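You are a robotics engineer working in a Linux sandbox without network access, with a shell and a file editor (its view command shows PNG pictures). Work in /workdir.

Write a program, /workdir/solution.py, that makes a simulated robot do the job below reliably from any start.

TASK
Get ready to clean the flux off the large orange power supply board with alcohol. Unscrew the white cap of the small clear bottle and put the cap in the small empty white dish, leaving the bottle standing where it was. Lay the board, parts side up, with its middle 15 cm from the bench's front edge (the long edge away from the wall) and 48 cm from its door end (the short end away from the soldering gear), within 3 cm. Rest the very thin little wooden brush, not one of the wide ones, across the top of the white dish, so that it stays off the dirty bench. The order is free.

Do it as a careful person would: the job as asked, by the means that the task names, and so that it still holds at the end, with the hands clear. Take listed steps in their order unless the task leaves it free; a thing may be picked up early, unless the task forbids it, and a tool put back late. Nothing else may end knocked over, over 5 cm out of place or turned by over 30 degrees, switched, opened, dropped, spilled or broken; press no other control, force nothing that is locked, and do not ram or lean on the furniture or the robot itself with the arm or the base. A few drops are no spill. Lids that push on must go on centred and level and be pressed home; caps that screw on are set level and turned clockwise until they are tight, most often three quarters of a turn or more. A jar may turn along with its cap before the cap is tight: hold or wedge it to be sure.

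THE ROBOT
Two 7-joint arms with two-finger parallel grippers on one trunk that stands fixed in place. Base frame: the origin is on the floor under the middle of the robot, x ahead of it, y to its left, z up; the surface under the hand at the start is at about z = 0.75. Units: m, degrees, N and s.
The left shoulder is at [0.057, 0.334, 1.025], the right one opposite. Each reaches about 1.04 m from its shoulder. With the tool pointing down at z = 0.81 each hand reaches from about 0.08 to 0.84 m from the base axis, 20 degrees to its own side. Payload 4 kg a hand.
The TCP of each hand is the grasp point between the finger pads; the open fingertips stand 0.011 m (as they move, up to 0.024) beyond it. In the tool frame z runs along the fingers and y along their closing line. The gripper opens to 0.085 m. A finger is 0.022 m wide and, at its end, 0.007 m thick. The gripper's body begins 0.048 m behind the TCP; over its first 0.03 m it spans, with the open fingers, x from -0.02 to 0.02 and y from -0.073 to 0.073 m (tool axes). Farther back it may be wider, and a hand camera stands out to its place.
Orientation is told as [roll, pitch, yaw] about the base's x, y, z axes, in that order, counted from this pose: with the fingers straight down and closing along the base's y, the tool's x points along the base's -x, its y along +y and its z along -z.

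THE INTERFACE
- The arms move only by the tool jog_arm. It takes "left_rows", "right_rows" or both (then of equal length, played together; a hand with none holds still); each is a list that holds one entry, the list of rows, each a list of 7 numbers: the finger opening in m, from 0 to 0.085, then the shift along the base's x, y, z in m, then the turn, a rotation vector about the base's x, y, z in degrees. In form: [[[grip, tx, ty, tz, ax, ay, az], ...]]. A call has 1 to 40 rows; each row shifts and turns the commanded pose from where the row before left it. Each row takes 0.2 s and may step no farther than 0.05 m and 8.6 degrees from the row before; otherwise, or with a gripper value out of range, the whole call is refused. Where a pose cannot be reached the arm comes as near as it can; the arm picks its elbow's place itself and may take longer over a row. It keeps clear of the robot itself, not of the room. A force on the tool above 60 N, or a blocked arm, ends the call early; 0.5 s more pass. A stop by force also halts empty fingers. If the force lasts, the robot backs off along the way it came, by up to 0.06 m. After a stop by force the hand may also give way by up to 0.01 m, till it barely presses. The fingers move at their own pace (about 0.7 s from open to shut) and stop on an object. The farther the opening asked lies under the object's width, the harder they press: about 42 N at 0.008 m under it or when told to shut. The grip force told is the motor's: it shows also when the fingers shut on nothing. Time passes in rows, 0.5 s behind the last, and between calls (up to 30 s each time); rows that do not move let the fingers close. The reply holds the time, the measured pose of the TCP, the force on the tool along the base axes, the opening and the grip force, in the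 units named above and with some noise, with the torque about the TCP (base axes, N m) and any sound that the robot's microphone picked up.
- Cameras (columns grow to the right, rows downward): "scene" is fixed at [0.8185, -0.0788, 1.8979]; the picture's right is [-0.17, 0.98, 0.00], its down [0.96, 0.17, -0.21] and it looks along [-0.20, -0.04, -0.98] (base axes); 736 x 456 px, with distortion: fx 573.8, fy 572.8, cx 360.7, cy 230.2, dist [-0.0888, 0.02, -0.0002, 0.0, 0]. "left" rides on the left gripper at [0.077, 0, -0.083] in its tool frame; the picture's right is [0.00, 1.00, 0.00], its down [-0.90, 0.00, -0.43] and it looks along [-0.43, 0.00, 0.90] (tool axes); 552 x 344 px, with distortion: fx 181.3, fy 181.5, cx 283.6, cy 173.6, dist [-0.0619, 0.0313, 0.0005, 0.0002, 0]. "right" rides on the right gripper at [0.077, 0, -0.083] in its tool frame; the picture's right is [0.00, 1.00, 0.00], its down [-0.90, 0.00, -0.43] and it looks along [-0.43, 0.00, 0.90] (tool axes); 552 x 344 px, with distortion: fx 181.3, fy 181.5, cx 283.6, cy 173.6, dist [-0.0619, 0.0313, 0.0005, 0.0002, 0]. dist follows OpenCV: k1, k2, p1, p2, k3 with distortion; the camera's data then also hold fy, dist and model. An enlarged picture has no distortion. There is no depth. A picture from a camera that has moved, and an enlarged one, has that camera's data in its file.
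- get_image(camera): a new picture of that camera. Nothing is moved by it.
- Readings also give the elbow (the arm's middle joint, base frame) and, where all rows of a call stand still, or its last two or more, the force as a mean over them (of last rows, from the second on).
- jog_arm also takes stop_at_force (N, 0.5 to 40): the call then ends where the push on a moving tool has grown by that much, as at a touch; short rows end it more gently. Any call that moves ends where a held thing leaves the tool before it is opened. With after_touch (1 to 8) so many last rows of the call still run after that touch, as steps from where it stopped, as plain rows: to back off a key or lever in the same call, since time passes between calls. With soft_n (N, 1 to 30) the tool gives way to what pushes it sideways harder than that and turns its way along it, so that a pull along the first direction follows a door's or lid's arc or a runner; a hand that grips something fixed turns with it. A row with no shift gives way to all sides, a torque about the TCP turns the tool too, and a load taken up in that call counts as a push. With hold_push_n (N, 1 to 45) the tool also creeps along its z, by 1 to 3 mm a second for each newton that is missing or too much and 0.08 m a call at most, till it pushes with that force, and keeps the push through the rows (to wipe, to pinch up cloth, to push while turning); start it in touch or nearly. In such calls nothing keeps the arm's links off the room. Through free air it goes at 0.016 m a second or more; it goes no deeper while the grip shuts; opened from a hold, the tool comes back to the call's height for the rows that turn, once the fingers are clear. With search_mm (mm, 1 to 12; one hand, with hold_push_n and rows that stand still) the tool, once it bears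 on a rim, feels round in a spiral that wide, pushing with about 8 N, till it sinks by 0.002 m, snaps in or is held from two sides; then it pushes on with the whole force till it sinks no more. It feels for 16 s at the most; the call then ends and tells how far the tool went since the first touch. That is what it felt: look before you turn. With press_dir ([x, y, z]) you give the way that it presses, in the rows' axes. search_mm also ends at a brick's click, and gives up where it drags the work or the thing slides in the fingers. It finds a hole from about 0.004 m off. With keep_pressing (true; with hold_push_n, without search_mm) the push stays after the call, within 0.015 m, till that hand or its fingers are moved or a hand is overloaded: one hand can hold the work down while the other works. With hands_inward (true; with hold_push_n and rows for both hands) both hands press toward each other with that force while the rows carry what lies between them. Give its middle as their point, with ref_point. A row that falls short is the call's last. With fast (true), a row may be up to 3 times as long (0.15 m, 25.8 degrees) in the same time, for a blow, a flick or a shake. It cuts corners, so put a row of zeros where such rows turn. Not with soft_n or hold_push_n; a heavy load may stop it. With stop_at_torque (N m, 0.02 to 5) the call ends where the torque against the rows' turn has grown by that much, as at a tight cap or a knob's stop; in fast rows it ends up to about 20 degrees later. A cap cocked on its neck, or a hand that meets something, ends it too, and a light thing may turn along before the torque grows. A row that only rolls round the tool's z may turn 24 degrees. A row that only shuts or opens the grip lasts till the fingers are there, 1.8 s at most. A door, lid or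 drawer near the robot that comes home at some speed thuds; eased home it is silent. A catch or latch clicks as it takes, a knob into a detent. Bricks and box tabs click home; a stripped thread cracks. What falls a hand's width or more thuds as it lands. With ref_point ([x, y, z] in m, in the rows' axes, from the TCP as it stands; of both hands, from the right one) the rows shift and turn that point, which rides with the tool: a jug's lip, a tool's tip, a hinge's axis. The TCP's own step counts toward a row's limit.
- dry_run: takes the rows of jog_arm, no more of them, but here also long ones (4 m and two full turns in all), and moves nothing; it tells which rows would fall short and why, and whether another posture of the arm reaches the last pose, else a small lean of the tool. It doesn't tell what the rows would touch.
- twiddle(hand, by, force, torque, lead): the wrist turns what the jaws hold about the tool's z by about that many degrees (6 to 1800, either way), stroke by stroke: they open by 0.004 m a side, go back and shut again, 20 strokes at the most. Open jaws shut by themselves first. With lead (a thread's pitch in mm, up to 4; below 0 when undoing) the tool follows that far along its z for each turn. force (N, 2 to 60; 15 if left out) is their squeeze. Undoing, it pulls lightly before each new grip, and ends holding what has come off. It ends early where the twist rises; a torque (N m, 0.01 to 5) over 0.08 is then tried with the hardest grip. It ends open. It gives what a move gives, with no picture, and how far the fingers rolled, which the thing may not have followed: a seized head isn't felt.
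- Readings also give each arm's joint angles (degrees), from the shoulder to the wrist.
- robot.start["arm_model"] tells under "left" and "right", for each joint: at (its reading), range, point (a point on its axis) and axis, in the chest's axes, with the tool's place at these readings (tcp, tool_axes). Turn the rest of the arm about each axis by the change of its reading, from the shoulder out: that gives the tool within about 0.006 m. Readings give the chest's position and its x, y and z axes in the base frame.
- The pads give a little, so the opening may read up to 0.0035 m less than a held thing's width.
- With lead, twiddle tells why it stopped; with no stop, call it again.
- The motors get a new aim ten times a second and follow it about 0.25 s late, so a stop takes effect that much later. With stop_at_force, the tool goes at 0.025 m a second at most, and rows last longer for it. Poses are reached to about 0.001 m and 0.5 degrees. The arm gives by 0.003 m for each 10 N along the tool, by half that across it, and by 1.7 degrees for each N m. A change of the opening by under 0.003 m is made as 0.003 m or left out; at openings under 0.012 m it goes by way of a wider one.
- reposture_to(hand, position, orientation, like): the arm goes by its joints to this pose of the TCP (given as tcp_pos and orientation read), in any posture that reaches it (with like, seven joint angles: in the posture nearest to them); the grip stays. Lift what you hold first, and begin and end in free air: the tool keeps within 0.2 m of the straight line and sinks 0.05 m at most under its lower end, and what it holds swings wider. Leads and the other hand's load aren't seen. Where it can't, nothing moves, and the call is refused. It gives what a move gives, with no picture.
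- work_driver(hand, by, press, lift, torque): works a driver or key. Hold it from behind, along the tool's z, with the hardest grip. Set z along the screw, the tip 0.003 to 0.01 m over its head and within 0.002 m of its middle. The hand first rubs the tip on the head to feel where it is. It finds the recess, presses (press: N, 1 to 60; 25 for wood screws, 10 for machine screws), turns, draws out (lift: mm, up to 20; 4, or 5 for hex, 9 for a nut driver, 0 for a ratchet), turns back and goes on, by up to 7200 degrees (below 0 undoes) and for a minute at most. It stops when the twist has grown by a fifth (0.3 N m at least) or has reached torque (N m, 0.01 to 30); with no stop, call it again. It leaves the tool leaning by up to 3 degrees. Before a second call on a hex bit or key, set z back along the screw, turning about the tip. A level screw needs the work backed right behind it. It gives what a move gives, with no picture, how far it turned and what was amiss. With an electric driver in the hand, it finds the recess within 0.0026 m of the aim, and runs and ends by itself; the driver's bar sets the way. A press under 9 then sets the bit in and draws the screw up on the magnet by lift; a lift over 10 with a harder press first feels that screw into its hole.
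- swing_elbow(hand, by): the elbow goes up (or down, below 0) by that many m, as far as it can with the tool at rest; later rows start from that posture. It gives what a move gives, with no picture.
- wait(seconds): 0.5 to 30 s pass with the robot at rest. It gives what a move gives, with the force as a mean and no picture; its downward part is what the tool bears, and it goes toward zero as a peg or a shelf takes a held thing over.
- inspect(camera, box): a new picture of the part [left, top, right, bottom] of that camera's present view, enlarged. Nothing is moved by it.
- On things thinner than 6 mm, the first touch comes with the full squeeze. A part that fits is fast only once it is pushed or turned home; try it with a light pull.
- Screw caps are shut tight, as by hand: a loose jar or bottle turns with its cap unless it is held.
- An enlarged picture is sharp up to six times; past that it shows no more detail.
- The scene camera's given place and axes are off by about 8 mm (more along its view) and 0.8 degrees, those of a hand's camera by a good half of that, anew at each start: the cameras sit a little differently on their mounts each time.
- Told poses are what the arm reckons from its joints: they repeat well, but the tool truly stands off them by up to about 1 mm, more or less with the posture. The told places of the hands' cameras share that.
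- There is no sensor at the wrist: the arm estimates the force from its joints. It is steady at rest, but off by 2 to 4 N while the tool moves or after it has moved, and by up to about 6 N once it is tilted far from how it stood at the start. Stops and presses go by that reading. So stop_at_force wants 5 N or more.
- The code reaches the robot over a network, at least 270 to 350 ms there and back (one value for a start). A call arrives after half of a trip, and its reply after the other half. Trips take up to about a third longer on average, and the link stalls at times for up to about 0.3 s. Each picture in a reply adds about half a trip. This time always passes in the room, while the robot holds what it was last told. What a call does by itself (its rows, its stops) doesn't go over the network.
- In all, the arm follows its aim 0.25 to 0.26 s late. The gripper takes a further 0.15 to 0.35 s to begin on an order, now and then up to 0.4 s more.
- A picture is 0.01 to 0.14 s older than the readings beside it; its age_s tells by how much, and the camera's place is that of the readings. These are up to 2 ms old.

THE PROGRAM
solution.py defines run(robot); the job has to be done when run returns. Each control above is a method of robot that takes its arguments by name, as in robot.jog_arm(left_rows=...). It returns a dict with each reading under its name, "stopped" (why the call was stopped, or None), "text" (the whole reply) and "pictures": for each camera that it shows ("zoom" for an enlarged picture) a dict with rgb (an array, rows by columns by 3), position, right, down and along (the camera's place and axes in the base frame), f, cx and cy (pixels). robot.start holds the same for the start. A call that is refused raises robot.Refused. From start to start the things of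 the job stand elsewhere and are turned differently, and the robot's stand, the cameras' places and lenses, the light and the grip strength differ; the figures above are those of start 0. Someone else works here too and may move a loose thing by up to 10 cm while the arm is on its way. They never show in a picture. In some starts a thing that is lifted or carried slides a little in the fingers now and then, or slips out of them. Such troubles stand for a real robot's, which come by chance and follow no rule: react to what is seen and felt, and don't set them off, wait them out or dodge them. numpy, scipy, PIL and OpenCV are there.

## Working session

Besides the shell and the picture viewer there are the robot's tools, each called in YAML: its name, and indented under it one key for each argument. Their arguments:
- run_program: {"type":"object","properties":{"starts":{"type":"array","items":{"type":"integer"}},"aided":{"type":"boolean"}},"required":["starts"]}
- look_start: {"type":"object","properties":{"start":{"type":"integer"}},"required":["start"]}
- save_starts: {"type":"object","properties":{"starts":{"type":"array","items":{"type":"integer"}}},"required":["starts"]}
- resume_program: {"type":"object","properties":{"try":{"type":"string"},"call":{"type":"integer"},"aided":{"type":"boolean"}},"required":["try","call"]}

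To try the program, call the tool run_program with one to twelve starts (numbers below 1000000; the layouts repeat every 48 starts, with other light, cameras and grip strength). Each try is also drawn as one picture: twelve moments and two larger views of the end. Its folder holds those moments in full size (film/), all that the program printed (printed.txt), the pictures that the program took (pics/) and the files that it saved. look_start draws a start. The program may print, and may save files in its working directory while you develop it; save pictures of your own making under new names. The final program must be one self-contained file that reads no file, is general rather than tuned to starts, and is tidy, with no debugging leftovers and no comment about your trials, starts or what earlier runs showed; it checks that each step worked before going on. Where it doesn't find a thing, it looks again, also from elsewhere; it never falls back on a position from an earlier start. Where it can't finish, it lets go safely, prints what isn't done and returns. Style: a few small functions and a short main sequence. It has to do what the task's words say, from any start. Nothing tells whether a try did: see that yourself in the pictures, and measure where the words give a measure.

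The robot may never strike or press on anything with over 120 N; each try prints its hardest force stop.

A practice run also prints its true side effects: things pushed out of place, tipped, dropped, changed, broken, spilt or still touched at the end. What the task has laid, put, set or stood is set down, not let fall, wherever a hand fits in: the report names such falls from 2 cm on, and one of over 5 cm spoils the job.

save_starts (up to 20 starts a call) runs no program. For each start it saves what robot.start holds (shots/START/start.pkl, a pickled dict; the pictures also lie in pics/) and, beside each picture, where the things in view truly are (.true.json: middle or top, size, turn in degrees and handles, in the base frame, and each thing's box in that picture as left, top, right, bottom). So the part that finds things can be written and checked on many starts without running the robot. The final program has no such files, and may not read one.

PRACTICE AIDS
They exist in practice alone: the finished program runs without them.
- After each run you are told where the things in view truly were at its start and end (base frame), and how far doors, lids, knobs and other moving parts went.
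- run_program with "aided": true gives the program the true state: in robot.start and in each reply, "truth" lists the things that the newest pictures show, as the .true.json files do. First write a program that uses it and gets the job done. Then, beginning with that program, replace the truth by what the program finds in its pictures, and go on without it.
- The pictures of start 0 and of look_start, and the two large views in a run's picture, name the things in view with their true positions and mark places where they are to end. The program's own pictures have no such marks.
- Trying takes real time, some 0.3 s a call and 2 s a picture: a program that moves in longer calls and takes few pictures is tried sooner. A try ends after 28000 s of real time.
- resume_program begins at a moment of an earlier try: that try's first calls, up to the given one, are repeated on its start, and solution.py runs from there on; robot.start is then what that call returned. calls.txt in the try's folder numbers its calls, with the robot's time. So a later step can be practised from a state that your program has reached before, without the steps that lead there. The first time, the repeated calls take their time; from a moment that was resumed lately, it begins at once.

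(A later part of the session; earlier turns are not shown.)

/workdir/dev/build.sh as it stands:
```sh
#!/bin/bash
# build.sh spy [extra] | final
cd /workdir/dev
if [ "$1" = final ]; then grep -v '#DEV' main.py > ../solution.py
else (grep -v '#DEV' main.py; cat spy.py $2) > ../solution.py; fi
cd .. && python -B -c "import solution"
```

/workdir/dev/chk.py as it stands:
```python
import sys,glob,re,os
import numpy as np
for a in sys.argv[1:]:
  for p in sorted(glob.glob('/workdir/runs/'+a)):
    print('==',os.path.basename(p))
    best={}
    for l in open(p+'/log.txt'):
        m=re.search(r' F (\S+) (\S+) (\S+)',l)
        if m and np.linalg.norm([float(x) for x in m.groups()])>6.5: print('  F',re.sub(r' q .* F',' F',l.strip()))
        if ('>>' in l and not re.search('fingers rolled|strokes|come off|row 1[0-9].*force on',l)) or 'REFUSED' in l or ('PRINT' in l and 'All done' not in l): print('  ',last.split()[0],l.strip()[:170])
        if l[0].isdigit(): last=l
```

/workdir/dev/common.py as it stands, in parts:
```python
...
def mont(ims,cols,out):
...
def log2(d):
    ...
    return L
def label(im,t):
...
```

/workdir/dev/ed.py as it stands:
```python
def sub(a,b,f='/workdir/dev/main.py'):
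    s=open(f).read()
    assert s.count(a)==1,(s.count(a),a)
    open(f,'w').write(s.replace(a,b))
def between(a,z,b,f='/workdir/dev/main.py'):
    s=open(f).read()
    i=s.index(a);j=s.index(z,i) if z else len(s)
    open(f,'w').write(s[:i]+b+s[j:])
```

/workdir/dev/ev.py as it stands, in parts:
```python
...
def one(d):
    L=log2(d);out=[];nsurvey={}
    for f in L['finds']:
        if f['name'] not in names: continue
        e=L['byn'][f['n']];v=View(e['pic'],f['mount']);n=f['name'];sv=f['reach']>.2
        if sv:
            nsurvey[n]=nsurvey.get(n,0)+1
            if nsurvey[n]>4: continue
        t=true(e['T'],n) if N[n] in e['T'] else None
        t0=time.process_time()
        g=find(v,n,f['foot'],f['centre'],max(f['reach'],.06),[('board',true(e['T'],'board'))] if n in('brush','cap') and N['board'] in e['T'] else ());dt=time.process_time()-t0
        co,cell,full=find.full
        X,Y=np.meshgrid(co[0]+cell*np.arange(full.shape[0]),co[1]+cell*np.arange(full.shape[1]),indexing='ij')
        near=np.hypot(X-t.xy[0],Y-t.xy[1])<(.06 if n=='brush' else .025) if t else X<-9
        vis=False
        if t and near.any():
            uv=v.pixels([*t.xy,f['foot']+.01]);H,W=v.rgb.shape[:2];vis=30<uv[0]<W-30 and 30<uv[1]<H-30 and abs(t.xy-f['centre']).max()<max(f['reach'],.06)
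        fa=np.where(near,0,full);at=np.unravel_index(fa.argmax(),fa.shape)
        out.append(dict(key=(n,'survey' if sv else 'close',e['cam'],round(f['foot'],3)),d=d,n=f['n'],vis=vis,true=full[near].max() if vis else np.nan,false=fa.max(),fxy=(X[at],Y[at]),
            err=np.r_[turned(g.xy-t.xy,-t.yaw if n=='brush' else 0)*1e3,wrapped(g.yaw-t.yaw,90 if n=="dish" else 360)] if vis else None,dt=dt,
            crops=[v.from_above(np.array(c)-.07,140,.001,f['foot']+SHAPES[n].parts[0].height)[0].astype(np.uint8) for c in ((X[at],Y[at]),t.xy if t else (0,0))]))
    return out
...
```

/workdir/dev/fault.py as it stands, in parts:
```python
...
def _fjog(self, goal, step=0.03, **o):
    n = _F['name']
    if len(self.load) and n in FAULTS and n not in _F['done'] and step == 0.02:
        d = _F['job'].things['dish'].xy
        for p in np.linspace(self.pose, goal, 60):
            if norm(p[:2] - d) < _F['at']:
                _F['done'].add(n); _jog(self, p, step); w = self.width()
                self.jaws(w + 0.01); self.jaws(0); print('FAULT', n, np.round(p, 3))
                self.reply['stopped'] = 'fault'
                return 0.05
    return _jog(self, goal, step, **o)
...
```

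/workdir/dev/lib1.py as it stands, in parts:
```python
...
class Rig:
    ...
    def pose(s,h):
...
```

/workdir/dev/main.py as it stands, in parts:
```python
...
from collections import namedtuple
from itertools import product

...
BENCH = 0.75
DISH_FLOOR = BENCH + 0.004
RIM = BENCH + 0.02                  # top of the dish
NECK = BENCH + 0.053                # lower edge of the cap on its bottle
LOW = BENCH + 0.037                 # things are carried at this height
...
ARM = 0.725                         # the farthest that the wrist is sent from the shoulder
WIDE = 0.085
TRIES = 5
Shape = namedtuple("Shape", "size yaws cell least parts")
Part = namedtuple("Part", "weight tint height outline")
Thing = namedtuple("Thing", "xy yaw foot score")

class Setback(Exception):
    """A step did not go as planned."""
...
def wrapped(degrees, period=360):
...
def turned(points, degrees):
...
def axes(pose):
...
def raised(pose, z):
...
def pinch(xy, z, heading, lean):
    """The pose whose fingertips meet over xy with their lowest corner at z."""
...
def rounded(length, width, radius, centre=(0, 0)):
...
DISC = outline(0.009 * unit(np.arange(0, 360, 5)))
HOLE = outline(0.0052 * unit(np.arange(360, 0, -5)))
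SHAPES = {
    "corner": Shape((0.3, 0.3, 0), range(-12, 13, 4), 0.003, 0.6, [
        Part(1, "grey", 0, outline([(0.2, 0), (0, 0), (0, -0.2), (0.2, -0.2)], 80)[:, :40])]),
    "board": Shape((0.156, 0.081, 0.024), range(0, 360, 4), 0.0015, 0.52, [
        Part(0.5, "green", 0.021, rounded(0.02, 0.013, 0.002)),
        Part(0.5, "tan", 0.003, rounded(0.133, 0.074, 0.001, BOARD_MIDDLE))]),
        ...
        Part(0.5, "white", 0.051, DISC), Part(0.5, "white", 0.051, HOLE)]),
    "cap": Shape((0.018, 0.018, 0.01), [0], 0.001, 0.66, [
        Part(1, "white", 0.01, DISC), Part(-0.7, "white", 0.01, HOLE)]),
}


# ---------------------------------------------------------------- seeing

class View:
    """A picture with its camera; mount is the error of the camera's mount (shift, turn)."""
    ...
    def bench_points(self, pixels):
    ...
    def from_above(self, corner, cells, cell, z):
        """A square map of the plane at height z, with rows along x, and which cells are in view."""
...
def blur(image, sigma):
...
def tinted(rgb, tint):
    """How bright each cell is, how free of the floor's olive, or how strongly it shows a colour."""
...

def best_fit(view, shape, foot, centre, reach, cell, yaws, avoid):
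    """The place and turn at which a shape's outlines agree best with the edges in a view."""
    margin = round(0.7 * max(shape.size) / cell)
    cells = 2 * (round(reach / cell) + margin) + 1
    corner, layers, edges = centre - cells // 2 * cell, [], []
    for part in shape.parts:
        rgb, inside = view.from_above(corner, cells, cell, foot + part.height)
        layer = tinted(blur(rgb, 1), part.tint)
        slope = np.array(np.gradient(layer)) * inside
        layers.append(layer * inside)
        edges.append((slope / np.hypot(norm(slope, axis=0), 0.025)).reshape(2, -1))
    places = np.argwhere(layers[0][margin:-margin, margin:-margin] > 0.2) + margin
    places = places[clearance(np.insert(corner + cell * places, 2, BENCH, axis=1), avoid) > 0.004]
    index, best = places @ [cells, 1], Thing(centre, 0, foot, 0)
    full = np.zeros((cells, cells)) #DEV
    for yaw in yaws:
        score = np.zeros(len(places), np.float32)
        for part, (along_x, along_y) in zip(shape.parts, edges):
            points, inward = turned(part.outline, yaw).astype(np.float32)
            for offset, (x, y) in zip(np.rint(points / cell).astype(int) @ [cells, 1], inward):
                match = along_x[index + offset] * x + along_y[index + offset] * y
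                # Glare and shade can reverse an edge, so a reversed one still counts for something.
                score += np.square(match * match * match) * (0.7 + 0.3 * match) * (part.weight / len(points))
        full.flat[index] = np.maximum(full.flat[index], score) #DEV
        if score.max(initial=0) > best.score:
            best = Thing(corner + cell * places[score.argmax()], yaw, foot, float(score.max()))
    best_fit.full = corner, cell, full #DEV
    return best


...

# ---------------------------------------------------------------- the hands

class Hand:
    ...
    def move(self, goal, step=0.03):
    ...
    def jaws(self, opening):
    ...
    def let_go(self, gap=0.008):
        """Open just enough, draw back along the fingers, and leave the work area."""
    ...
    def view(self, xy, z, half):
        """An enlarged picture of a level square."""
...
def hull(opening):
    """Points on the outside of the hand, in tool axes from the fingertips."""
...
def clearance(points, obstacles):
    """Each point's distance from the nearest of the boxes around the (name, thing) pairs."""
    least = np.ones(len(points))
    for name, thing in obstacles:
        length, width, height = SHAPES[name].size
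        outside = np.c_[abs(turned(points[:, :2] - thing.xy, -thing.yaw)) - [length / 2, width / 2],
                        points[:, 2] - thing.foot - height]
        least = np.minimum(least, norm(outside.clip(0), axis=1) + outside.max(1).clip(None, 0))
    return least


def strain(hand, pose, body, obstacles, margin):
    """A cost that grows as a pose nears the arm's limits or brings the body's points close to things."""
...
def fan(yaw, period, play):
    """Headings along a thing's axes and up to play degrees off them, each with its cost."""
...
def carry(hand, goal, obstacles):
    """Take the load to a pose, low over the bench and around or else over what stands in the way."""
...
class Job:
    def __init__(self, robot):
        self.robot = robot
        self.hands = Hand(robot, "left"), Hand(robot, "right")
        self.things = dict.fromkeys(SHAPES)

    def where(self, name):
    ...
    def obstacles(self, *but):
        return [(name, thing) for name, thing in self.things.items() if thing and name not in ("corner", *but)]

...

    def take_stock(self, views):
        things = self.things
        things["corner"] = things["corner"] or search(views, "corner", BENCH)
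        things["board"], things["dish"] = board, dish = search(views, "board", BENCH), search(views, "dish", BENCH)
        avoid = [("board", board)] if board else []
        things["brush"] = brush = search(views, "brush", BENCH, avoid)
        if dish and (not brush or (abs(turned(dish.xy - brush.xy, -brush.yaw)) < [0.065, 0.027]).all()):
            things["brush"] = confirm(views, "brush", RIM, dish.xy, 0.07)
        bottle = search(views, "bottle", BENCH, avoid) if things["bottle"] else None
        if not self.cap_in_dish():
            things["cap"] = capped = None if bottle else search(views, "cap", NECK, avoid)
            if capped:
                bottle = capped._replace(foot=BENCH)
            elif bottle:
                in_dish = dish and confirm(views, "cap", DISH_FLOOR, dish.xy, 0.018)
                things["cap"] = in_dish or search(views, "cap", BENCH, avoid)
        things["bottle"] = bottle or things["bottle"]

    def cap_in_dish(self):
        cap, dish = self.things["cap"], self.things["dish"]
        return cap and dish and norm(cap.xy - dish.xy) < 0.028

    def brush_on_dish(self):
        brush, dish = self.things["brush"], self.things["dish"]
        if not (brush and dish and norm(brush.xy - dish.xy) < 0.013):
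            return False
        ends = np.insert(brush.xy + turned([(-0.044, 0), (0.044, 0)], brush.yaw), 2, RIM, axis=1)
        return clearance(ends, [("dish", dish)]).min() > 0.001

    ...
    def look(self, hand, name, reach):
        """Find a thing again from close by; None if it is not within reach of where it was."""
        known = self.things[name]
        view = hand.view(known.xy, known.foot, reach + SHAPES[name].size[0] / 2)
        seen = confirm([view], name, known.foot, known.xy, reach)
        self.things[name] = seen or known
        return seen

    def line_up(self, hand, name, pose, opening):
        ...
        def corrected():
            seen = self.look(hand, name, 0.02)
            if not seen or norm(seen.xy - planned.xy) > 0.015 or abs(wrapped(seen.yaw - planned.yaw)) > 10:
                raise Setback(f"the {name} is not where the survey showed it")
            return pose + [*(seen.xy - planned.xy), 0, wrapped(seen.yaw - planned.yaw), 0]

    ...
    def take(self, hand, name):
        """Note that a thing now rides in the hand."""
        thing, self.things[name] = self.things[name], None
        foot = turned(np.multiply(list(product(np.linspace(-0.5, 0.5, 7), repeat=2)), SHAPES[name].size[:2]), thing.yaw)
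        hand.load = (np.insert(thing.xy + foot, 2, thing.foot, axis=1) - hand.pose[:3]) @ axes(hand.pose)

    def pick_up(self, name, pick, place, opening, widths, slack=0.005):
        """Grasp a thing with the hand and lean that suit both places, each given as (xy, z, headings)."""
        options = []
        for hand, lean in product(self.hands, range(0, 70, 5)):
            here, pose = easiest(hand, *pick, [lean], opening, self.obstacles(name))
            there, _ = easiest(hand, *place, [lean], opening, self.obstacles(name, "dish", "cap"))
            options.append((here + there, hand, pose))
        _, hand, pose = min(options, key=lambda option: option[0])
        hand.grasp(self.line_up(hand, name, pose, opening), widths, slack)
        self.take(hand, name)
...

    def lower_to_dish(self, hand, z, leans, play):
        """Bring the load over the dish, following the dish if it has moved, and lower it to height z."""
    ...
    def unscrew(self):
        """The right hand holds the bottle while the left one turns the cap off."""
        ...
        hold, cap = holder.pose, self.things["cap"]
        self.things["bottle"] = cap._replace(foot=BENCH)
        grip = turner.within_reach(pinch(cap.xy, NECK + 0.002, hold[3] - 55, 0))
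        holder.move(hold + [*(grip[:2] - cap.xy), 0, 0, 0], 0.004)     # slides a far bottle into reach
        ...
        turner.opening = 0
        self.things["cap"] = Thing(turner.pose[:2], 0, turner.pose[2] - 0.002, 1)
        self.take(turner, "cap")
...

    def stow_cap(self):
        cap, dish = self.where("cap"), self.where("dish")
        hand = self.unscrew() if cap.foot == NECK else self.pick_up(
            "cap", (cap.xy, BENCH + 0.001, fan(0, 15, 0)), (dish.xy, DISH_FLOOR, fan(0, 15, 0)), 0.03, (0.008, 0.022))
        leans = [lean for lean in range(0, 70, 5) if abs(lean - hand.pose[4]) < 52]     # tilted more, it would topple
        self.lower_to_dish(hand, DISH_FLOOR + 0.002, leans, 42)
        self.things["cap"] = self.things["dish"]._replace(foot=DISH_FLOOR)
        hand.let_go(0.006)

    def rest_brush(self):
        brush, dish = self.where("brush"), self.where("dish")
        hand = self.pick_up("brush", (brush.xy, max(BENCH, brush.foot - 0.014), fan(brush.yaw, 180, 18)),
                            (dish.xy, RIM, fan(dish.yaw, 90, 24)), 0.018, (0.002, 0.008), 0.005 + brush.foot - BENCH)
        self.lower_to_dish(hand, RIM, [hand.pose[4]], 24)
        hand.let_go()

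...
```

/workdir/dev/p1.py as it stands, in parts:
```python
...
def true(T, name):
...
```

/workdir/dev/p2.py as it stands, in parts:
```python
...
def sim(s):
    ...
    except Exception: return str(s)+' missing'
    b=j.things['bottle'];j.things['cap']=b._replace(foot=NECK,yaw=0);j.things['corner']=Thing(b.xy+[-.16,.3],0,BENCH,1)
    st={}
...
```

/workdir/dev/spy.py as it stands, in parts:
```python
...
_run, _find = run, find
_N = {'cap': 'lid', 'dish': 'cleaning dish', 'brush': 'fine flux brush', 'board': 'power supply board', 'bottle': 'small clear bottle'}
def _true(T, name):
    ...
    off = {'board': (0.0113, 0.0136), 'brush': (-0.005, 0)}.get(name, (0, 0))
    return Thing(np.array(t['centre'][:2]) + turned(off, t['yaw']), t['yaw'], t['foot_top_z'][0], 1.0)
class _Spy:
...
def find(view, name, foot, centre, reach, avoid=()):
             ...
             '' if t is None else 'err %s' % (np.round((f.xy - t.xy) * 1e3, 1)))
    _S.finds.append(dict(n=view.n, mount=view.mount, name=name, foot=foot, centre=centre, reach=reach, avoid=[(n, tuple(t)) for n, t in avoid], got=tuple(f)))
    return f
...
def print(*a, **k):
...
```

```bash
cd /workdir/dev && python chk.py '012*' | cut -c1-130 | grep -vE "==|PRINT"; python tr.py '012*'; grep -A3 twid ../runs/012_start{14,21}/log.txt | grep -E "rolled|stopped" | cut -c9-; python - <<'E'
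from common import *
from main import *
from p1 import N
ims=[]
for d in ('012_start27','012_start24','012_start19','012_start14','010_start52'):
    L=log2(d);M={f['n']:f['mount'] for f in L['finds']};k=0
    for e in L['pics']:
        t=e['T'].get('lid')
        if t and e['n']>57 and e['n'] in M:
            v=View(e['pic'],M[e['n']]);im,ins=v.from_above(np.array(t['centre'][:2])-.035,175,.0004,t['centre'][2])
            if ins[80,80]: ims.append(label(im.astype(np.uint8),'%s:%d t%d'%(d[9:],e['n'],t['tilt'])));k+=1
            if k==(8 if '27' in d else 4): break
mont(ims,8,'m0.png')
E
```

```text
  F 48 jog_ r t152 [0.6598, 0.0563, 0.7736] h34.9 l71.2 r-0.1 F -6 -3 -2 g0.0488/0 n2
  F 75 jog_ r t230 [0.6288, 0.0388, 0.7855] h25.1 l71.0 r-0.1 F -6 -2 -2 g0.0503/0 n5
  F 50 jog_ r t155 [0.5989, -0.0392, 0.8137] h60.0 l71.0 r0.1 F 5 -2 -4 g0.0484/0 n3
== 012_start13
  cap 4:650 0 808 y-90 t0 | 65:707 200 755 y121 t0 | 83:715 225 791 y129 t0 | 93:754 242 759 y129 t0
== 012_start14
  cap 4:650 50 808 y-90 t0 | 64:650 50 811 y-100 t0 | 96:683 215 795 y-139 t1 | 106:717 194 759 y-139 t0
== 012_start19
  cap 4:600 50 808 y-90 t0 | 64:622 124 755 y102 t0 | 82:671 240 790 y30 t5 | 92:710 232 759 y29 t0
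== 012_start21
  cap 4:650 50 808 y-90 t0 | 64:650 50 812 y-160 t0 | 96:525 50 796 y132 t0 | 106:565 51 759 y131 t0
  bottle 4:650 50 780 y-90 t0 | 96:650 47 780 y-76 t0
== 012_start24
  cap 4:650 50 808 y-90 t0 | 65:810 118 755 y104 t0 | 83:844 7 791 y91 t0 | 95:882 -9 759 y91 t0
== 012_start27
  cap 4:650 50 808 y-90 t0 | 67:732 -57 755 y-56 t180
012_start14/log.txt-    >> fingers rolled: -350.0
012_start14/log.txt-    >> stopped: it has come off its thread and is still held
012_start14/log.txt-    >> fingers rolled: -240.0
012_start14/log.txt-    >> stopped: it has come off its thread and is still held
012_start21/log.txt-    >> fingers rolled: -290.0
012_start21/log.txt-    >> stopped: it has come off its thread and is still held
012_start21/log.txt-    >> fingers rolled: -110.0
012_start21/log.txt-    >> stopped: it has come off its thread and is still held
```

View /workdir/dev/m0.png

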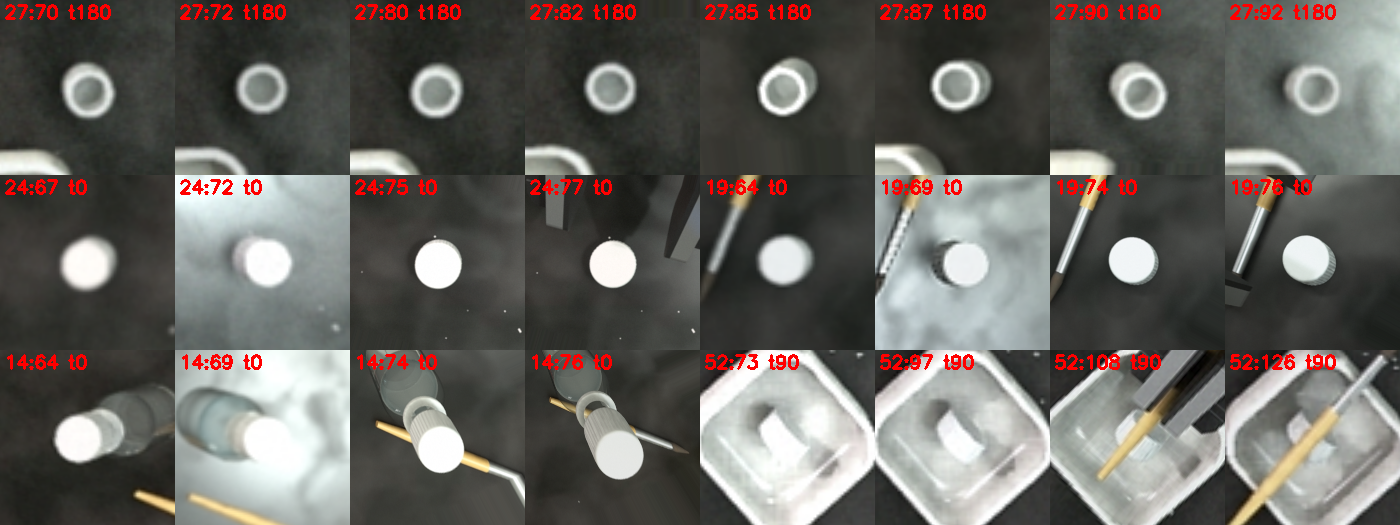

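```bash
cd /workdir/dev && python - <<'E'
from ed import *
sub('"xy yaw foot score"','"kind xy yaw foot score"')
sub('''    "cap": Shape((0.018, 0.018, 0.01), [0], 0.001, 0.66, [
        Part(1, "white", 0.01, DISC), Part(-0.7, "white", 0.01, HOLE)]),
''','''    "cap": Shape((0.018, 0.018, 0.01), [0], 0.001, 0.66, [
        Part(1, "white", 0.01, DISC), Part(-0.7, "white", 0.01, HOLE)]),
    "loose cap": Shape((0.018, 0.018, 0.01), [0], 0.001, 0.7, [
        Part(1, "white", 0.01, DISC)]),
    "toppled cap": Shape((0.018, 0.01, 0.018), range(0, 180, 15), 0.001, 0.6, [
        Part(1, "white", 0.012, rounded(0.018, 0.011, 0.003))]),
''')
between('def best_fit(','# ---------------------------------------------------------------- the hands','''def in_the_open(view, points, avoid):
    """Which points of the bench are seen neither in nor behind the things to avoid."""
    points = np.insert(points, 2, BENCH, axis=1)
    sight = (view.place - points) / (view.place[2] - BENCH)
    return np.all([clearance(points + z * sight, avoid) > 0.004 for z in (0, 0.025, 0.05)], axis=0)


def best_fit(view, kind, foot, centre, reach, cell, yaws, avoid=()):
    """The place and turn at which a shape's outlines agree best with the edges in a view."""
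    shape = SHAPES[kind]
    margin = round(0.7 * max(shape.size) / cell)
    cells = 2 * (round(reach / cell) + margin) + 1
    corner, layers, edges = centre - cells // 2 * cell, [], []
    for part in shape.parts:
        rgb, inside = view.from_above(corner, cells, cell, foot + part.height)
        layer = tinted(blur(rgb, 1), part.tint)
        slope = np.array(np.gradient(layer)) * inside
        layers.append(layer * inside)
        edges.append((slope / np.hypot(norm(slope, axis=0), 0.025)).reshape(2, -1))
    places = np.argwhere(layers[0][margin:-margin, margin:-margin] > 0.2) + margin
    places = places[in_the_open(view, corner + cell * places, avoid)]
    index, best = places @ [cells, 1], Thing(kind, centre, 0, foot, 0)
    full = np.zeros((cells, cells)) #DEV
    for yaw in yaws:
        score = np.zeros(len(places), np.float32)
        for part, (along_x, along_y) in zip(shape.parts, edges):
            points, inward = turned(part.outline, yaw).astype(np.float32)
            for offset, (x, y) in zip(np.rint(points / cell).astype(int) @ [cells, 1], inward):
                match = along_x[index + offset] * x + along_y[index + offset] * y
                # Glare and shade can reverse an edge, so a reversed one still counts for something.
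                score += np.square(match * match * match) * (0.7 + 0.3 * match) * (part.weight / len(points))
        full.flat[index] = np.maximum(full.flat[index], score) #DEV
        if score.max(initial=0) > best.score:
            best = Thing(kind, corner + cell * places[score.argmax()], yaw, foot, float(score.max()))
    best_fit.full = corner, cell, full #DEV
    return best


def find(view, kind, foot, centre, reach, avoid=()):
    """The best match for a thing whose foot is at that height, within reach of a point."""
    shape = SHAPES[kind]
    rough = best_fit(view, kind, foot, centre, reach, shape.cell, shape.yaws, avoid)
    find.full = best_fit.full #DEV
    yaws = rough.yaw + np.arange(-3, 4) if len(shape.yaws) > 1 else [0]
    return best_fit(view, kind, foot, rough.xy, 0.004, shape.cell / 3, yaws)._replace(score=rough.score)


def search(views, kind, foot, avoid=()):
    """The best match in any of the views, or None if it is not convincing."""
    best = max((find(view, kind, foot, view.bench_points(view.size / 2)[0], 0.27, avoid) for view in views),
               key=lambda thing: thing.score)
    return best if best.score > SHAPES[kind].least else None


def confirm(views, kind, foot, xy, reach):
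    """Like search, but near a point where the thing is expected, so a part of it may be hidden."""
    best = max((find(view, kind, foot, xy, reach) for view in views), key=lambda thing: thing.score)
    return best if best.score > 0.48 else None


def fallen_cap(views, earlier_views, avoid):
    """The cap on the bench, whichever way up; what looked like it in the earlier views too is passed over."""
    for kind in ("loose cap", "toppled cap"):
        for _ in range(5):
            cap = search(views, kind, BENCH, avoid)
            if not cap:
                break
            if not confirm(earlier_views, kind, BENCH, cap.xy, 0.004):
                return cap
            avoid = [*avoid, cap]
    return None


''')
sub('''    """Each point's distance from the nearest of the boxes around the (name, thing) pairs."""
    least = np.ones(len(points))
    for name, thing in obstacles:
        length, width, height = SHAPES[name].size
''','''    """Each point's distance from the nearest of the boxes around the things that have been found."""
    least = np.ones(len(points))
    for thing in filter(None, obstacles):
        length, width, height = SHAPES[thing.kind].size
''')
sub('''        self.things = dict.fromkeys(SHAPES)
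''','''        self.things = dict.fromkeys(("corner", "board", "dish", "brush", "bottle", "cap"))
        self.capped_views = []
''')
sub('''[(name, thing) for name, thing in self.things.items() if thing and name not in ("corner", *but)]''','''[thing for name, thing in self.things.items() if name not in ("corner", *but)]''')
between('    def take_stock(','    def cap_in_dish','''    def take_stock(self, views):
        things = self.things
        things["corner"] = things["corner"] or search(views, "corner", BENCH)
        things["board"] = board = search(views, "board", BENCH)
        things["dish"] = dish = search(views, "dish", BENCH, [board])
        things["brush"] = brush = search(views, "brush", BENCH, [board])
        if dish and (not brush or (abs(turned(dish.xy - brush.xy, -brush.yaw)) < [0.065, 0.027]).all()):
            things["brush"] = confirm(views, "brush", RIM, dish.xy, 0.07)
        opened = search(views, "bottle", BENCH, [board]) if self.capped_views else None
        things["bottle"] = opened or things["bottle"]
        if self.cap_in_dish():
            return
        things["cap"] = cap = None if opened else search(views, "cap", NECK, [board])
        if cap:
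            things["bottle"], self.capped_views = cap._replace(kind="bottle", foot=BENCH), views
        elif opened and dish:
            things["cap"] = (fallen_cap(views, self.capped_views, [board, dish, opened])
                             or confirm(views, "loose cap", DISH_FLOOR, dish.xy, 0.02))

''')
sub('[("dish", dish)]','[dish]')
sub('''SHAPES[name].size[0] / 2)
        seen = confirm([view], name,''','''SHAPES[known.kind].size[0] / 2)
        seen = confirm([view], known.kind,''')
sub('''        foot = turned(np.multiply(list(product(np.linspace(-0.5, 0.5, 7), repeat=2)), SHAPES[name].size[:2]), thing.yaw)
        hand.load = (np.insert(thing.xy + foot, 2, thing.foot, axis=1) - hand.pose[:3]) @ axes(hand.pose)
''','''        grid = np.array(list(product(np.linspace(-0.5, 0.5, 7), repeat=2)))
        footprint = thing.xy + turned(grid * SHAPES[thing.kind].size[:2], thing.yaw)
        hand.load = (np.insert(footprint, 2, thing.foot, axis=1) - hand.pose[:3]) @ axes(hand.pose)
''')
sub('cap._replace(foot=BENCH)\n        grip','cap._replace(kind="bottle", foot=BENCH)\n        grip')
sub('Thing(turner.pose[:2], 0, turner.pose[2] - 0.002, 1)','Thing("cap", turner.pose[:2], 0, turner.pose[2] - 0.002, 1)')
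between('    def stow_cap(','    def rest_brush','''    def stow_cap(self):
        cap, dish = self.where("cap"), self.where("dish")
        if cap.kind == "cap":
            hand = self.unscrew()
        else:
            sides = fan(cap.yaw, 90 if cap.kind == "toppled cap" else 15, 0)
            hand = self.pick_up("cap", (cap.xy, BENCH + 0.001, sides), (dish.xy, DISH_FLOOR, fan(0, 15, 0)),
                                0.03, (0.007, 0.022))
        leans = [lean for lean in range(0, 70, 5) if abs(lean - hand.pose[4]) < CAP_TILT]
        self.lower_to_dish(hand, DISH_FLOOR + 0.002, leans, 42)
        self.things["cap"] = self.things["dish"]._replace(kind="loose cap", foot=DISH_FLOOR)
        hand.let_go(0.006)

''')
sub('''WIDE = 0.085''','''CAP_TILT = 52                       # a cap that is set down at a steeper tilt topples
WIDE = 0.085''')
sub("return Thing(np.array(t","return Thing(name, np.array(t",'p1.py')
sub("return Thing(np.array(t","return Thing(name, np.array(t",'spy.py')
sub("avoid=[(n, tuple(t)) for n, t in avoid], ","",'spy.py')
sub("_N = {'cap': 'lid',","_N = {'cap': 'lid', 'loose cap': 'lid', 'toppled cap': 'lid',",'spy.py')
sub("[('board',true(e['T'],'board'))]","[true(e['T'],'board')]",'ev.py')
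sub("b._replace(foot=NECK,yaw=0);j.things['corner']=Thing(","b._replace(kind='cap',foot=NECK,yaw=0);j.things['corner']=Thing('corner',",'p2.py')
E
cat > t6.py <<'E'
import glob,sys,time
from common import *
from main import *
import main
from p1 import true,N,R
cv2.setNumThreads(1)
def one(d):
    L=log2(d);out=[]
    F=[f for f in L['finds'] if f['name']=='dish' and f['reach']>.2]
    V0,V=[[View(L['byn'][f['n']]['pic'],f['mount']) for f in F[k:k+4]] for k in (0,4)]
    T={}
    for f in F[:8]:T.update(L['byn'][f['n']]['T'])
    avoid0=[true(T,n) for n in('board','dish','bottle')];s=d;b=avoid0[2].xy
    for kind in ('loose cap','toppled cap'):
        avoid=list(avoid0);SHAPES[kind]=SHAPES[kind]._replace(least=0);t0=time.process_time()
        for i in range(4):
            c=search(V,kind,BENCH,avoid);o=confirm(V0,kind,BENCH,c.xy,.004);avoid.append(c)
            s+=' %s%.2f/%.2f(%d,%d)'%('*' if norm(c.xy-true(T,'cap').xy)<.01 else '',c.score,o.score if o else 0,*((c.xy-b)*100))
        s+=' t%d |'%(time.process_time()-t0)
    return s
from multiprocessing import Pool
print('\n'.join(Pool(2).map(one,[os.path.basename(p) for a in sys.argv[1:] for p in sorted(glob.glob('../runs/'+a))],1)))
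E
export OMP_NUM_THREADS=1 OPENBLAS_NUM_THREADS=1; python t6.py '012*' '011_start1?' 011_start54
```

```text
012_start13 *0.97/0.00(5,19) 0.46/0.00(27,20) 0.45/0.00(36,-28) 0.45/0.00(34,20) t8 | 0.73/0.74(30,27) 0.72/0.71(39,25) 0.71/0.72(36,26) 0.71/0.74(30,17) t21 |
012_start14 0.50/0.00(36,-29) 0.45/0.00(27,21) 0.45/0.00(34,20) 0.44/0.00(21,28) t8 | 0.73/0.72(36,26) 0.72/0.76(30,27) 0.67/0.70(27,21) 0.66/0.66(30,17) t19 |
012_start19 *0.96/0.00(2,7) 0.47/0.50(42,-22) 0.45/0.00(34,21) 0.44/0.00(35,-29) t8 | 0.79/0.78(30,28) 0.73/0.72(36,26) 0.69/0.70(39,26) 0.68/0.69(30,18) t20 |
012_start21 0.46/0.00(34,20) 0.45/0.48(36,-29) 0.45/0.00(21,28) 0.43/0.00(27,21) t8 | 0.77/0.77(30,27) 0.75/0.73(36,26) 0.69/0.66(30,17) 0.66/0.63(27,21) t18 |
012_start24 *0.95/0.00(16,6) 0.49/0.00(36,-29) 0.48/0.00(37,26) 0.45/0.00(32,21) t8 | 0.77/0.76(30,27) 0.72/0.72(36,26) 0.66/0.63(27,24) 0.66/0.65(30,17) t21 |
012_start27 *0.96/0.00(8,-10) 0.46/0.00(34,20) 0.45/0.00(36,-29) 0.45/0.00(31,21) t8 | 0.74/0.65(30,27) 0.73/0.69(36,26) 0.68/0.65(26,21) 0.67/0.67(30,17) t20 |
011_start11 0.49/0.50(35,-29) 0.45/0.00(34,21) 0.43/0.00(31,21) 0.42/0.00(30,27) t8 | 0.76/0.77(30,28) 0.72/0.72(36,27) 0.66/0.66(30,17) 0.63/0.63(26,21) t23 |
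011_start15 0.53/0.58(40,-15) 0.52/0.51(42,-23) 0.49/0.49(40,-19) 0.46/0.00(31,20) t8 | 0.74/0.79(30,27) 0.74/0.75(30,18) 0.72/0.70(39,25) 0.72/0.72(36,26) t23 |
011_start16 0.51/0.50(36,26) 0.50/0.00(0,7) 0.48/0.00(21,28) 0.48/0.00(32,20) t9 | 0.80/0.77(30,27) 0.71/0.73(36,26) 0.69/0.70(27,20) 0.69/0.72(30,17) t24 |
011_start17 0.49/0.48(40,-15) 0.48/0.00(36,-29) 0.45/0.00(34,20) 0.44/0.00(27,20) t9 | 0.70/0.72(36,26) 0.69/0.73(30,17) 0.69/0.68(27,21) 0.65/0.65(27,24) t26 |
011_start54 0.55/0.56(25,-44) 0.49/0.51(42,-22) 0.48/0.00(35,-28) 0.44/0.00(30,27) t9 | 0.76/0.70(30,28) 0.74/0.72(36,26) 0.73/0.73(30,18) 0.73/0.70(39,26) t25 |
```

```bash
cd /workdir/dev && python - <<'E'
from ed import *
between('def fallen_cap(','# ---------------------------------------------------------------- the hands','''def fallen_cap(views, earlier_views, avoid):
    """The cap on the bench; on its side it looks like much else, so only what is new in a view counts then."""
    changes = [copy(view) for view in views[:len(earlier_views)]]
    for view, earlier in zip(changes, earlier_views):
        view.rgb = (view.rgb - cv2.dilate(cv2.resize(earlier.rgb, view.size), np.ones((11, 11)))).clip(0)
    return search(views, "loose cap", BENCH, avoid) or search(changes, "toppled cap", BENCH, avoid)


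''')
sub('from itertools','from copy import copy\nfrom itertools')
between("    for kind in","    return s",'''    SHAPES['loose cap']=SHAPES['loose cap']._replace(least=2);SHAPES['toppled cap']=SHAPES['toppled cap']._replace(least=-1);avoid=avoid0
    for i in range(2):
        c=fallen_cap(V,V0,avoid);avoid.append(c);t=true(T,'cap')
        s+=' %s %.2f(%d,%d)'%('* err %s yaw %d %d tilt %d'%(np.round((c.xy-t.xy)*1e3),c.yaw,t.yaw,T['lid']['tilt']) if norm(c.xy-t.xy)<.01 else '',c.score,*((c.xy-b)*100))
''','t6.py')
E
export OMP_NUM_THREADS=1 OPENBLAS_NUM_THREADS=1; python t6.py '012*' '011_start1?' 011_start54
cat > x.py <<'E'


_l2d = Job.lower_to_dish
def _fl(self, hand, *a):
    if not hasattr(self, 'f'):
        self.f = 1; b = self.things['bottle'].xy
        rng = np.random.default_rng(int(self.robot.start['pictures']['scene']['rgb'].sum()))
        P = [pinch(b + rng.uniform([0, -.1], [.2, .25]), BENCH + .006, rng.uniform(-40, 0), 66) for _ in range(30)]
        p = min(P, key=lambda p: strain(hand, p, hull(.03), self.obstacles(), .03))
        carry(hand, raised(p, LOW + .01), self.obstacles()); hand.move(p + [0, 0, rng.uniform(0, .015), 0, 0], .005); hand.jaws(.03); hand.jaws(.04)
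        raise Setback('fault')
    return _l2d(self, hand, *a)
Job.lower_to_dish = _fl
Job.board_in_place = lambda self: True
TRIES = 3
E
./build.sh spy x.py
```

```text
012_start13 * err [-3. -2.] yaw 166 121 tilt 0 0.52(5,19) * err [-1.  2.] yaw -2 121 tilt 0 0.18(5,20)
012_start14  0.22(0,6)  0.17(-3,5)
012_start19 * err [-3. -1.] yaw 138 102 tilt 0 0.53(1,7) * err [-2.  4.] yaw -2 102 tilt 0 0.16(1,7)
012_start21  0.09(0,6)  0.07(-1,2)
012_start24 * err [-2. -0.] yaw 138 104 tilt 0 0.53(15,6)  0.22(14,6)
012_start27 * err [-0. -0.] yaw 147 -56 tilt 180 0.51(8,-10) * err [-3. -4.] yaw -1 -56 tilt 180 0.19(7,-11)
011_start11  0.09(29,2)  0.06(-1,-2)
011_start15  0.01(32,4)  0.01(31,3)
011_start16  0.15(0,7)  0.14(-1,8)
011_start17  0.08(7,12)  0.06(7,14)
011_start54  0.35(-2,18)  0.33(-1,13)
```

run_program:
  starts: [22,26,28,33]
  aided: true

```text
start 22: the program ran to its end; ended at 424 s after 148 calls; force stops 0; side effects: none; picture: runs/013_start22/film.png
truly, at the start (base frame, m): small clear bottle middle [0.65, 0.1, 0.78], turned -90.0 degrees; cleaning dish middle [0.53, 0.183, 0.76], turned -82.0 degrees; power supply board middle [0.9, 0.071, 0.761], turned 90.0 degrees; workbench front top [0.62, -0.12, 0.75], turned -90.0 degrees; fine flux brush middle [0.618, 0.24, 0.753], turned 70.0 degrees; lid middle [0.65, 0.1, 0.808], turned -90.0 degrees
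truly, at the end (base frame, m): small clear bottle middle [0.65, 0.1, 0.78], turned -90.0 degrees; cleaning dish middle [0.53, 0.183, 0.76], turned -82.0 degrees; power supply board middle [0.9, 0.071, 0.761], turned 90.0 degrees; workbench front top [0.62, -0.12, 0.75], turned -90.0 degrees; fine flux brush middle [0.536, 0.184, 0.774], turned 9.0 degrees; soldering iron middle [0.867, -0.605, 0.789], turned 0.0 degrees; solder reel middle [0.836, -0.678, 0.761], turned 0.0 degrees; iron stand middle [0.879, -0.605, 0.779], turned -90.0 degrees; iron cord middle [0.84, -0.772, 0.755]; brass wool tip cleaner middle [0.94, -0.678, 0.763], turned -90.0 degrees; desoldering pump middle [0.62, -0.941, 0.759], turned -90.0 degrees
truly, parts that move: narrow ribbon cable turns from -12 (shut) to 80 (open) degrees: 2 at the start, 2 to 2 on the way, 2 at the end; tweezers leg turns from 0 (shut) to 4 (open) degrees: -0 at the start, -0 to -0 on the way, -0 at the end; wide ribbon cable turns from -12 (shut) to 80 (open) degrees: -0 at the start, -0 to -0 on the way, -0 at the end; meter dial turns from 0 (shut) to 180 (open) degrees: 90 at the start, 90 to 90 on the way, 90 at the end
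While putting the bottle's cap in the dish: fault
While resting the brush across the dish: the brush is not where the survey showed it
All done.

start 26: the program ran to its end; ended at 354 s after 129 calls; force stops 0; side effects: none; picture: runs/013_start26/film.png
truly, at the start (base frame, m): small clear bottle middle [0.65, 0.1, 0.78], turned -90.0 degrees; cleaning dish middle [0.66, 0.194, 0.76], turned 62.0 degrees; power supply board middle [0.857, 0.048, 0.761], turned 90.0 degrees; workbench front top [0.62, -0.12, 0.75], turned -90.0 degrees; fine flux brush middle [0.559, 0.098, 0.753], turned 92.0 degrees; lid middle [0.65, 0.1, 0.808], turned -90.0 degrees; blown fuse middle [0.861, -0.004, 0.756], turned 90.0 degrees
truly, at the end (base frame, m): small clear bottle middle [0.65, 0.1, 0.78], turned -90.0 degrees; cleaning dish middle [0.66, 0.194, 0.76], turned 62.0 degrees; power supply board middle [0.857, 0.048, 0.761], turned 90.0 degrees; workbench front top [0.62, -0.12, 0.75], turned -90.0 degrees; fine flux brush middle [0.656, 0.197, 0.773], turned 152.0 degrees; soldering iron middle [0.867, -0.605, 0.789], turned 0.0 degrees; solder reel middle [0.836, -0.678, 0.761], turned 0.0 degrees; iron stand middle [0.879, -0.605, 0.779], turned -90.0 degrees; iron cord middle [0.84, -0.772, 0.755]; brass wool tip cleaner middle [0.94, -0.678, 0.763], turned -90.0 degrees; desoldering pump middle [0.62, -0.941, 0.759], turned -90.0 degrees
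truly, parts that move: narrow ribbon cable turns from -12 (shut) to 80 (open) degrees: 2 at the start, 2 to 2 on the way, 2 at the end; tweezers leg turns from 0 (shut) to 4 (open) degrees: -0 at the start, -0 to -0 on the way, -0 at the end; wide ribbon cable turns from -12 (shut) to 80 (open) degrees: -0 at the start, -0 to -0 on the way, -0 at the end; meter dial turns from 0 (shut) to 180 (open) degrees: 90 at the start, 90 to 90 on the way, 90 at the end
While putting the bottle's cap in the dish: fault
All done.

start 28: the program ran to its end; ended at 372 s after 129 calls; force stops 0; side effects: none; picture: runs/013_start28/film.png
truly, at the start (base frame, m): small clear bottle middle [0.7, 0.05, 0.78], turned -90.0 degrees; cleaning dish middle [0.786, 0.182, 0.76], turned 122.0 degrees; power supply board middle [0.969, -0.018, 0.761], turned 90.0 degrees; workbench front top [0.67, -0.17, 0.75], turned -90.0 degrees; fine flux brush middle [0.625, 0.048, 0.753], turned 91.0 degrees; lid middle [0.7, 0.05, 0.808], turned -90.0 degrees
truly, at the end (base frame, m): small clear bottle middle [0.701, 0.05, 0.78], turned -91.0 degrees; cleaning dish middle [0.786, 0.182, 0.76], turned 122.0 degrees; power supply board middle [0.969, -0.018, 0.761], turned 90.0 degrees; workbench front top [0.67, -0.17, 0.75], turned -90.0 degrees; fine flux brush middle [0.782, 0.179, 0.773], turned -147.0 degrees; soldering iron middle [0.917, -0.655, 0.789], turned 0.0 degrees; solder reel middle [0.886, -0.728, 0.761], turned 0.0 degrees; iron stand middle [0.929, -0.655, 0.779], turned -90.0 degrees
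truly, parts that move: narrow ribbon cable turns from -12 (shut) to 80 (open) degrees: 2 at the start, 2 to 2 on the way, 2 at the end; wide ribbon cable turns from -12 (shut) to 80 (open) degrees: -0 at the start, -0 to -0 on the way, -0 at the end; volume shaft turns from 0 (shut) to 270 (open) degrees: 0 at the start, 0 to 0 on the way, 0 at the end; tweezers leg turns from 0 (shut) to 4 (open) degrees: -0 at the start, -0 to -0 on the way, -0 at the end; front ribbon cable turns from -12 (shut) to 80 (open) degrees: -0 at the start, -0 to -0 on the way, -0 at the end
While putting the bottle's cap in the dish: fault
All done.

start 33: the program ran to its end; ended at 357 s after 130 calls; force stops 0; side effects: none; picture: runs/013_start33/film.png
truly, at the start (base frame, m): small clear bottle middle [0.65, 0.1, 0.78], turned -90.0 degrees; cleaning dish middle [0.707, 0.214, 0.76], turned -89.0 degrees; power supply board middle [0.848, 0.025, 0.761], turned 90.0 degrees; workbench front top [0.62, -0.12, 0.75], turned -90.0 degrees; fine flux brush middle [0.53, 0.1, 0.753], turned -173.0 degrees; lid middle [0.65, 0.1, 0.808], turned -90.0 degrees
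truly, at the end (base frame, m): small clear bottle middle [0.651, 0.099, 0.78], turned -90.0 degrees; cleaning dish middle [0.707, 0.214, 0.76], turned -89.0 degrees; power supply board middle [0.848, 0.025, 0.761], turned 90.0 degrees; workbench front top [0.62, -0.12, 0.75], turned -90.0 degrees; fine flux brush middle [0.702, 0.214, 0.773], turned -178.0 degrees; soldering iron middle [0.867, -0.605, 0.789], turned 0.0 degrees; solder reel middle [0.836, -0.678, 0.761], turned 0.0 degrees; iron stand middle [0.879, -0.605, 0.779], turned -90.0 degrees; iron cord middle [0.84, -0.772, 0.755]; brass wool tip cleaner middle [0.94, -0.678, 0.763], turned -90.0 degrees; desoldering pump middle [0.62, -0.941, 0.759], turned -90.0 degrees
truly, parts that move: narrow ribbon cable turns from -12 (shut) to 80 (open) degrees: 2 at the start, 2 to 2 on the way, 2 at the end; tweezers leg turns from 0 (shut) to 4 (open) degrees: -0 at the start, -0 to -0 on the way, -0 at the end; wide ribbon cable turns from -12 (shut) to 80 (open) degrees: -0 at the start, -0 to -0 on the way, -0 at the end; meter dial turns from 0 (shut) to 180 (open) degrees: 90 at the start, 90 to 90 on the way, 90 at the end; front ribbon cable turns from -12 (shut) to 80 (open) degrees: -0 at the start, -0 to -0 on the way, -0 at the end
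While putting the bottle's cap in the dish: fault
All done.
```

```bash
cd /workdir/dev && python chk.py '013*' | cut -c1-130 | grep -vE "==|PRINT"; python tr.py '013*'; grep -hE "find (toppled|loose)" ../runs/013*/log.txt | cut -c9- | sed 's/foot.*yaw/yaw/'
```

```text
  F 60 jog_ l t189 [0.6633, 0.3475, 0.8173] h-31.0 l65.8 r0.0 F 7 0 -0 g0.0400/0 n3
   132 >> stopped in row 6 (left hand): the force on the tool changed by as much as was asked; the commanded pose now lies on the 
== 013_start22
  cap 4:650 100 808 y-90 t0 | 65:747 292 759 y60 t90 | 83:491 177 795 y72 t92 | 93:532 183 763 y67 t90
  brush 4:618 240 753 y70 t0 | 105:641 305 753 y70 t0 | 130:495 178 789 y9 t0 | 140:536 184 774 y9 t4
== 013_start26
  cap 4:650 100 808 y-90 t0 | 65:663 322 755 y103 t180 | 83:624 213 791 y74 t180 | 93:662 196 759 y74 t180
  brush 4:559 98 753 y92 t0 | 111:620 215 789 y152 t0 | 121:656 197 773 y152 t0
== 013_start28
  cap 4:700 50 808 y-90 t0 | 65:753 305 755 y72 t180 | 83:752 160 791 y105 t180 | 93:786 181 759 y106 t180
  brush 4:625 48 753 y91 t0 | 111:747 157 789 y-147 t0 | 121:782 179 773 y-147 t0
== 013_start33
  cap 4:650 100 808 y-90 t0 | 65:830 322 755 y77 t180 | 83:665 211 787 y80 t165 | 94:704 214 759 y79 t180
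  brush 4:530 100 753 y-173 t0 | 112:662 212 789 y-178 t0 | 122:702 214 773 y-178 t0
loose cap pic 65 yaw 0 score 0.72 err [-1.2 -0.2]
loose cap pic 67 yaw 0 score 0.51 err [111.7  90.2]
loose cap pic 72 yaw 0 score 0.56 err [ 161.2 -643.4]
loose cap pic 75 yaw 0 score 0.57 err [-0.5 -0.5]
loose cap pic 77 yaw 0 score 0.60 err [-2.2  0.2]
loose cap pic 65 yaw 0 score 0.93 err [-1.8 -0.8]
loose cap pic 67 yaw 0 score 0.59 err [-1.  -0.7]
loose cap pic 72 yaw 0 score 0.54 err [ 244.1 -671.3]
loose cap pic 75 yaw 0 score 0.96 err [-1.5 -0.5]
loose cap pic 77 yaw 0 score 0.96 err [-1.1 -0.5]
loose cap pic 65 yaw 0 score 0.96 err [-0.4 -0.3]
loose cap pic 67 yaw 0 score 0.84 err [0. 0.]
loose cap pic 75 yaw 0 score 0.97 err [-0.  -0.3]
loose cap pic 77 yaw 0 score 0.95 err [0.3 0.4]
loose cap pic 67 yaw 0 score 0.94 err [-2.1 -2.1]
loose cap pic 72 yaw 0 score 0.58 err [  77.4 -672. ]
loose cap pic 75 yaw 0 score 0.96 err [-1.5 -1.8]
loose cap pic 77 yaw 0 score 0.96 err [-1.5 -1.8]
```

```bash
cd /workdir/dev && export OMP_NUM_THREADS=1; python t6.py 013_start22 013_start26; python - <<'E'
from common import *
from main import *
from p1 import true
L=log2('013_start22');M={f['n']:f['mount'] for f in L['finds']};ims=[]
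for n in (65,67,75,77):
    e=L['byn'][n];t=true(L['byn'][65]['T'],'cap');v=View(e['pic'],M[n])
    g=find(v,'toppled cap',BENCH,t.xy,.02);print(n,g.score,g.yaw,(g.xy-t.xy).round(4))
    ims.append(v.from_above(t.xy-.025,250,.0002,.762)[0].astype(np.uint8))
mont(ims,4,'m0.png')
E
```

```text
013_start22 * err [-2. -0.] yaw 58 60 tilt 90 0.93(9,19)  0.15(7,26)
013_start26 * err [-2. -1.] yaw 12 103 tilt 180 0.46(1,22)  0.17(-1,-3)
65 0.8895911574363708 58 [-0.001 -0.001]
67 0.9276782274246216 58 [-0.0017  0.    ]
75 0.8813140392303467 57 [-0.0023  0.0007]
77 0.7886696457862854 58 [-0.0037  0.0017]
```

View /workdir/dev/m0.png

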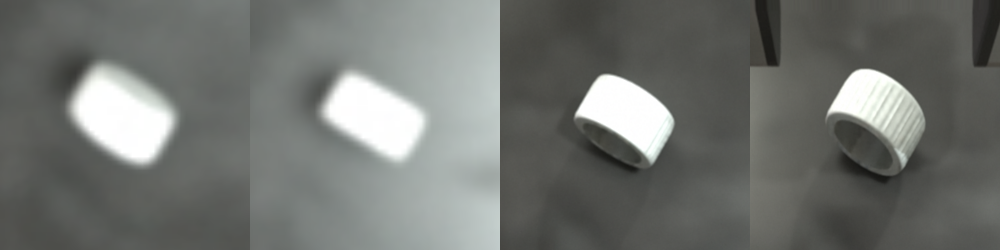

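```bash
cd /workdir/dev && python - <<'E'
from ed import *
sub('''    return search(views, "loose cap", BENCH, avoid) or search(changes, "toppled cap", BENCH, avoid)
''','''    found = search(views, "loose cap", BENCH, avoid), search(changes, "toppled cap", BENCH, avoid)
    return max(filter(None, found), key=lambda thing: thing.score, default=None)
''')
sub('range(0, 180, 15), 0.001, 0.6','range(0, 180, 6), 0.001, 0.55')
sub('abs(wrapped(seen.yaw - planned.yaw)) > 10','abs(wrapped(seen.yaw - planned.yaw, 180)) > 10')
sub('0, wrapped(seen.yaw - planned.yaw), 0]','0, wrapped(seen.yaw - planned.yaw, 180), 0]')
between('    def stow_cap(','        self.lower_to_dish(hand, DISH','''    def stow_cap(self):
        cap, dish = self.where("cap"), self.where("dish")
        tilt, sides = (90, fan(cap.yaw + 90, 180, 0)) if cap.kind == "toppled cap" else (0, fan(0, 15, 0))
        if cap.kind == "cap":
            hand = self.unscrew()
        else:
            hand = self.pick_up("cap", (cap.xy, BENCH + 0.001, sides), (dish.xy, DISH_FLOOR, fan(0, 15, 0)),
                                0.03, (0.007, 0.022))
        leans = [lean for lean in LEANS if abs(abs(lean - hand.pose[4]) - tilt) < CAP_TILT] or LEANS
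''')
sub('product(self.hands, range(0, 70, 5))','product(self.hands, LEANS)')
sub('WIDE = 0.085\n','LEANS = range(0, 70, 5)\nWIDE = 0.085\n')
sub("print('FAULT', n, np.round(p, 3))","print('FAULT', n, np.round(p, 3).tolist())",'fault.py')
E
(cat fault.py; echo "FAULTS = {'brush': (0.018, 0.055)}
Job.board_in_place = lambda self: True
TRIES = 4") > x.py; ./build.sh spy x.py
```

```text
(no output)
```

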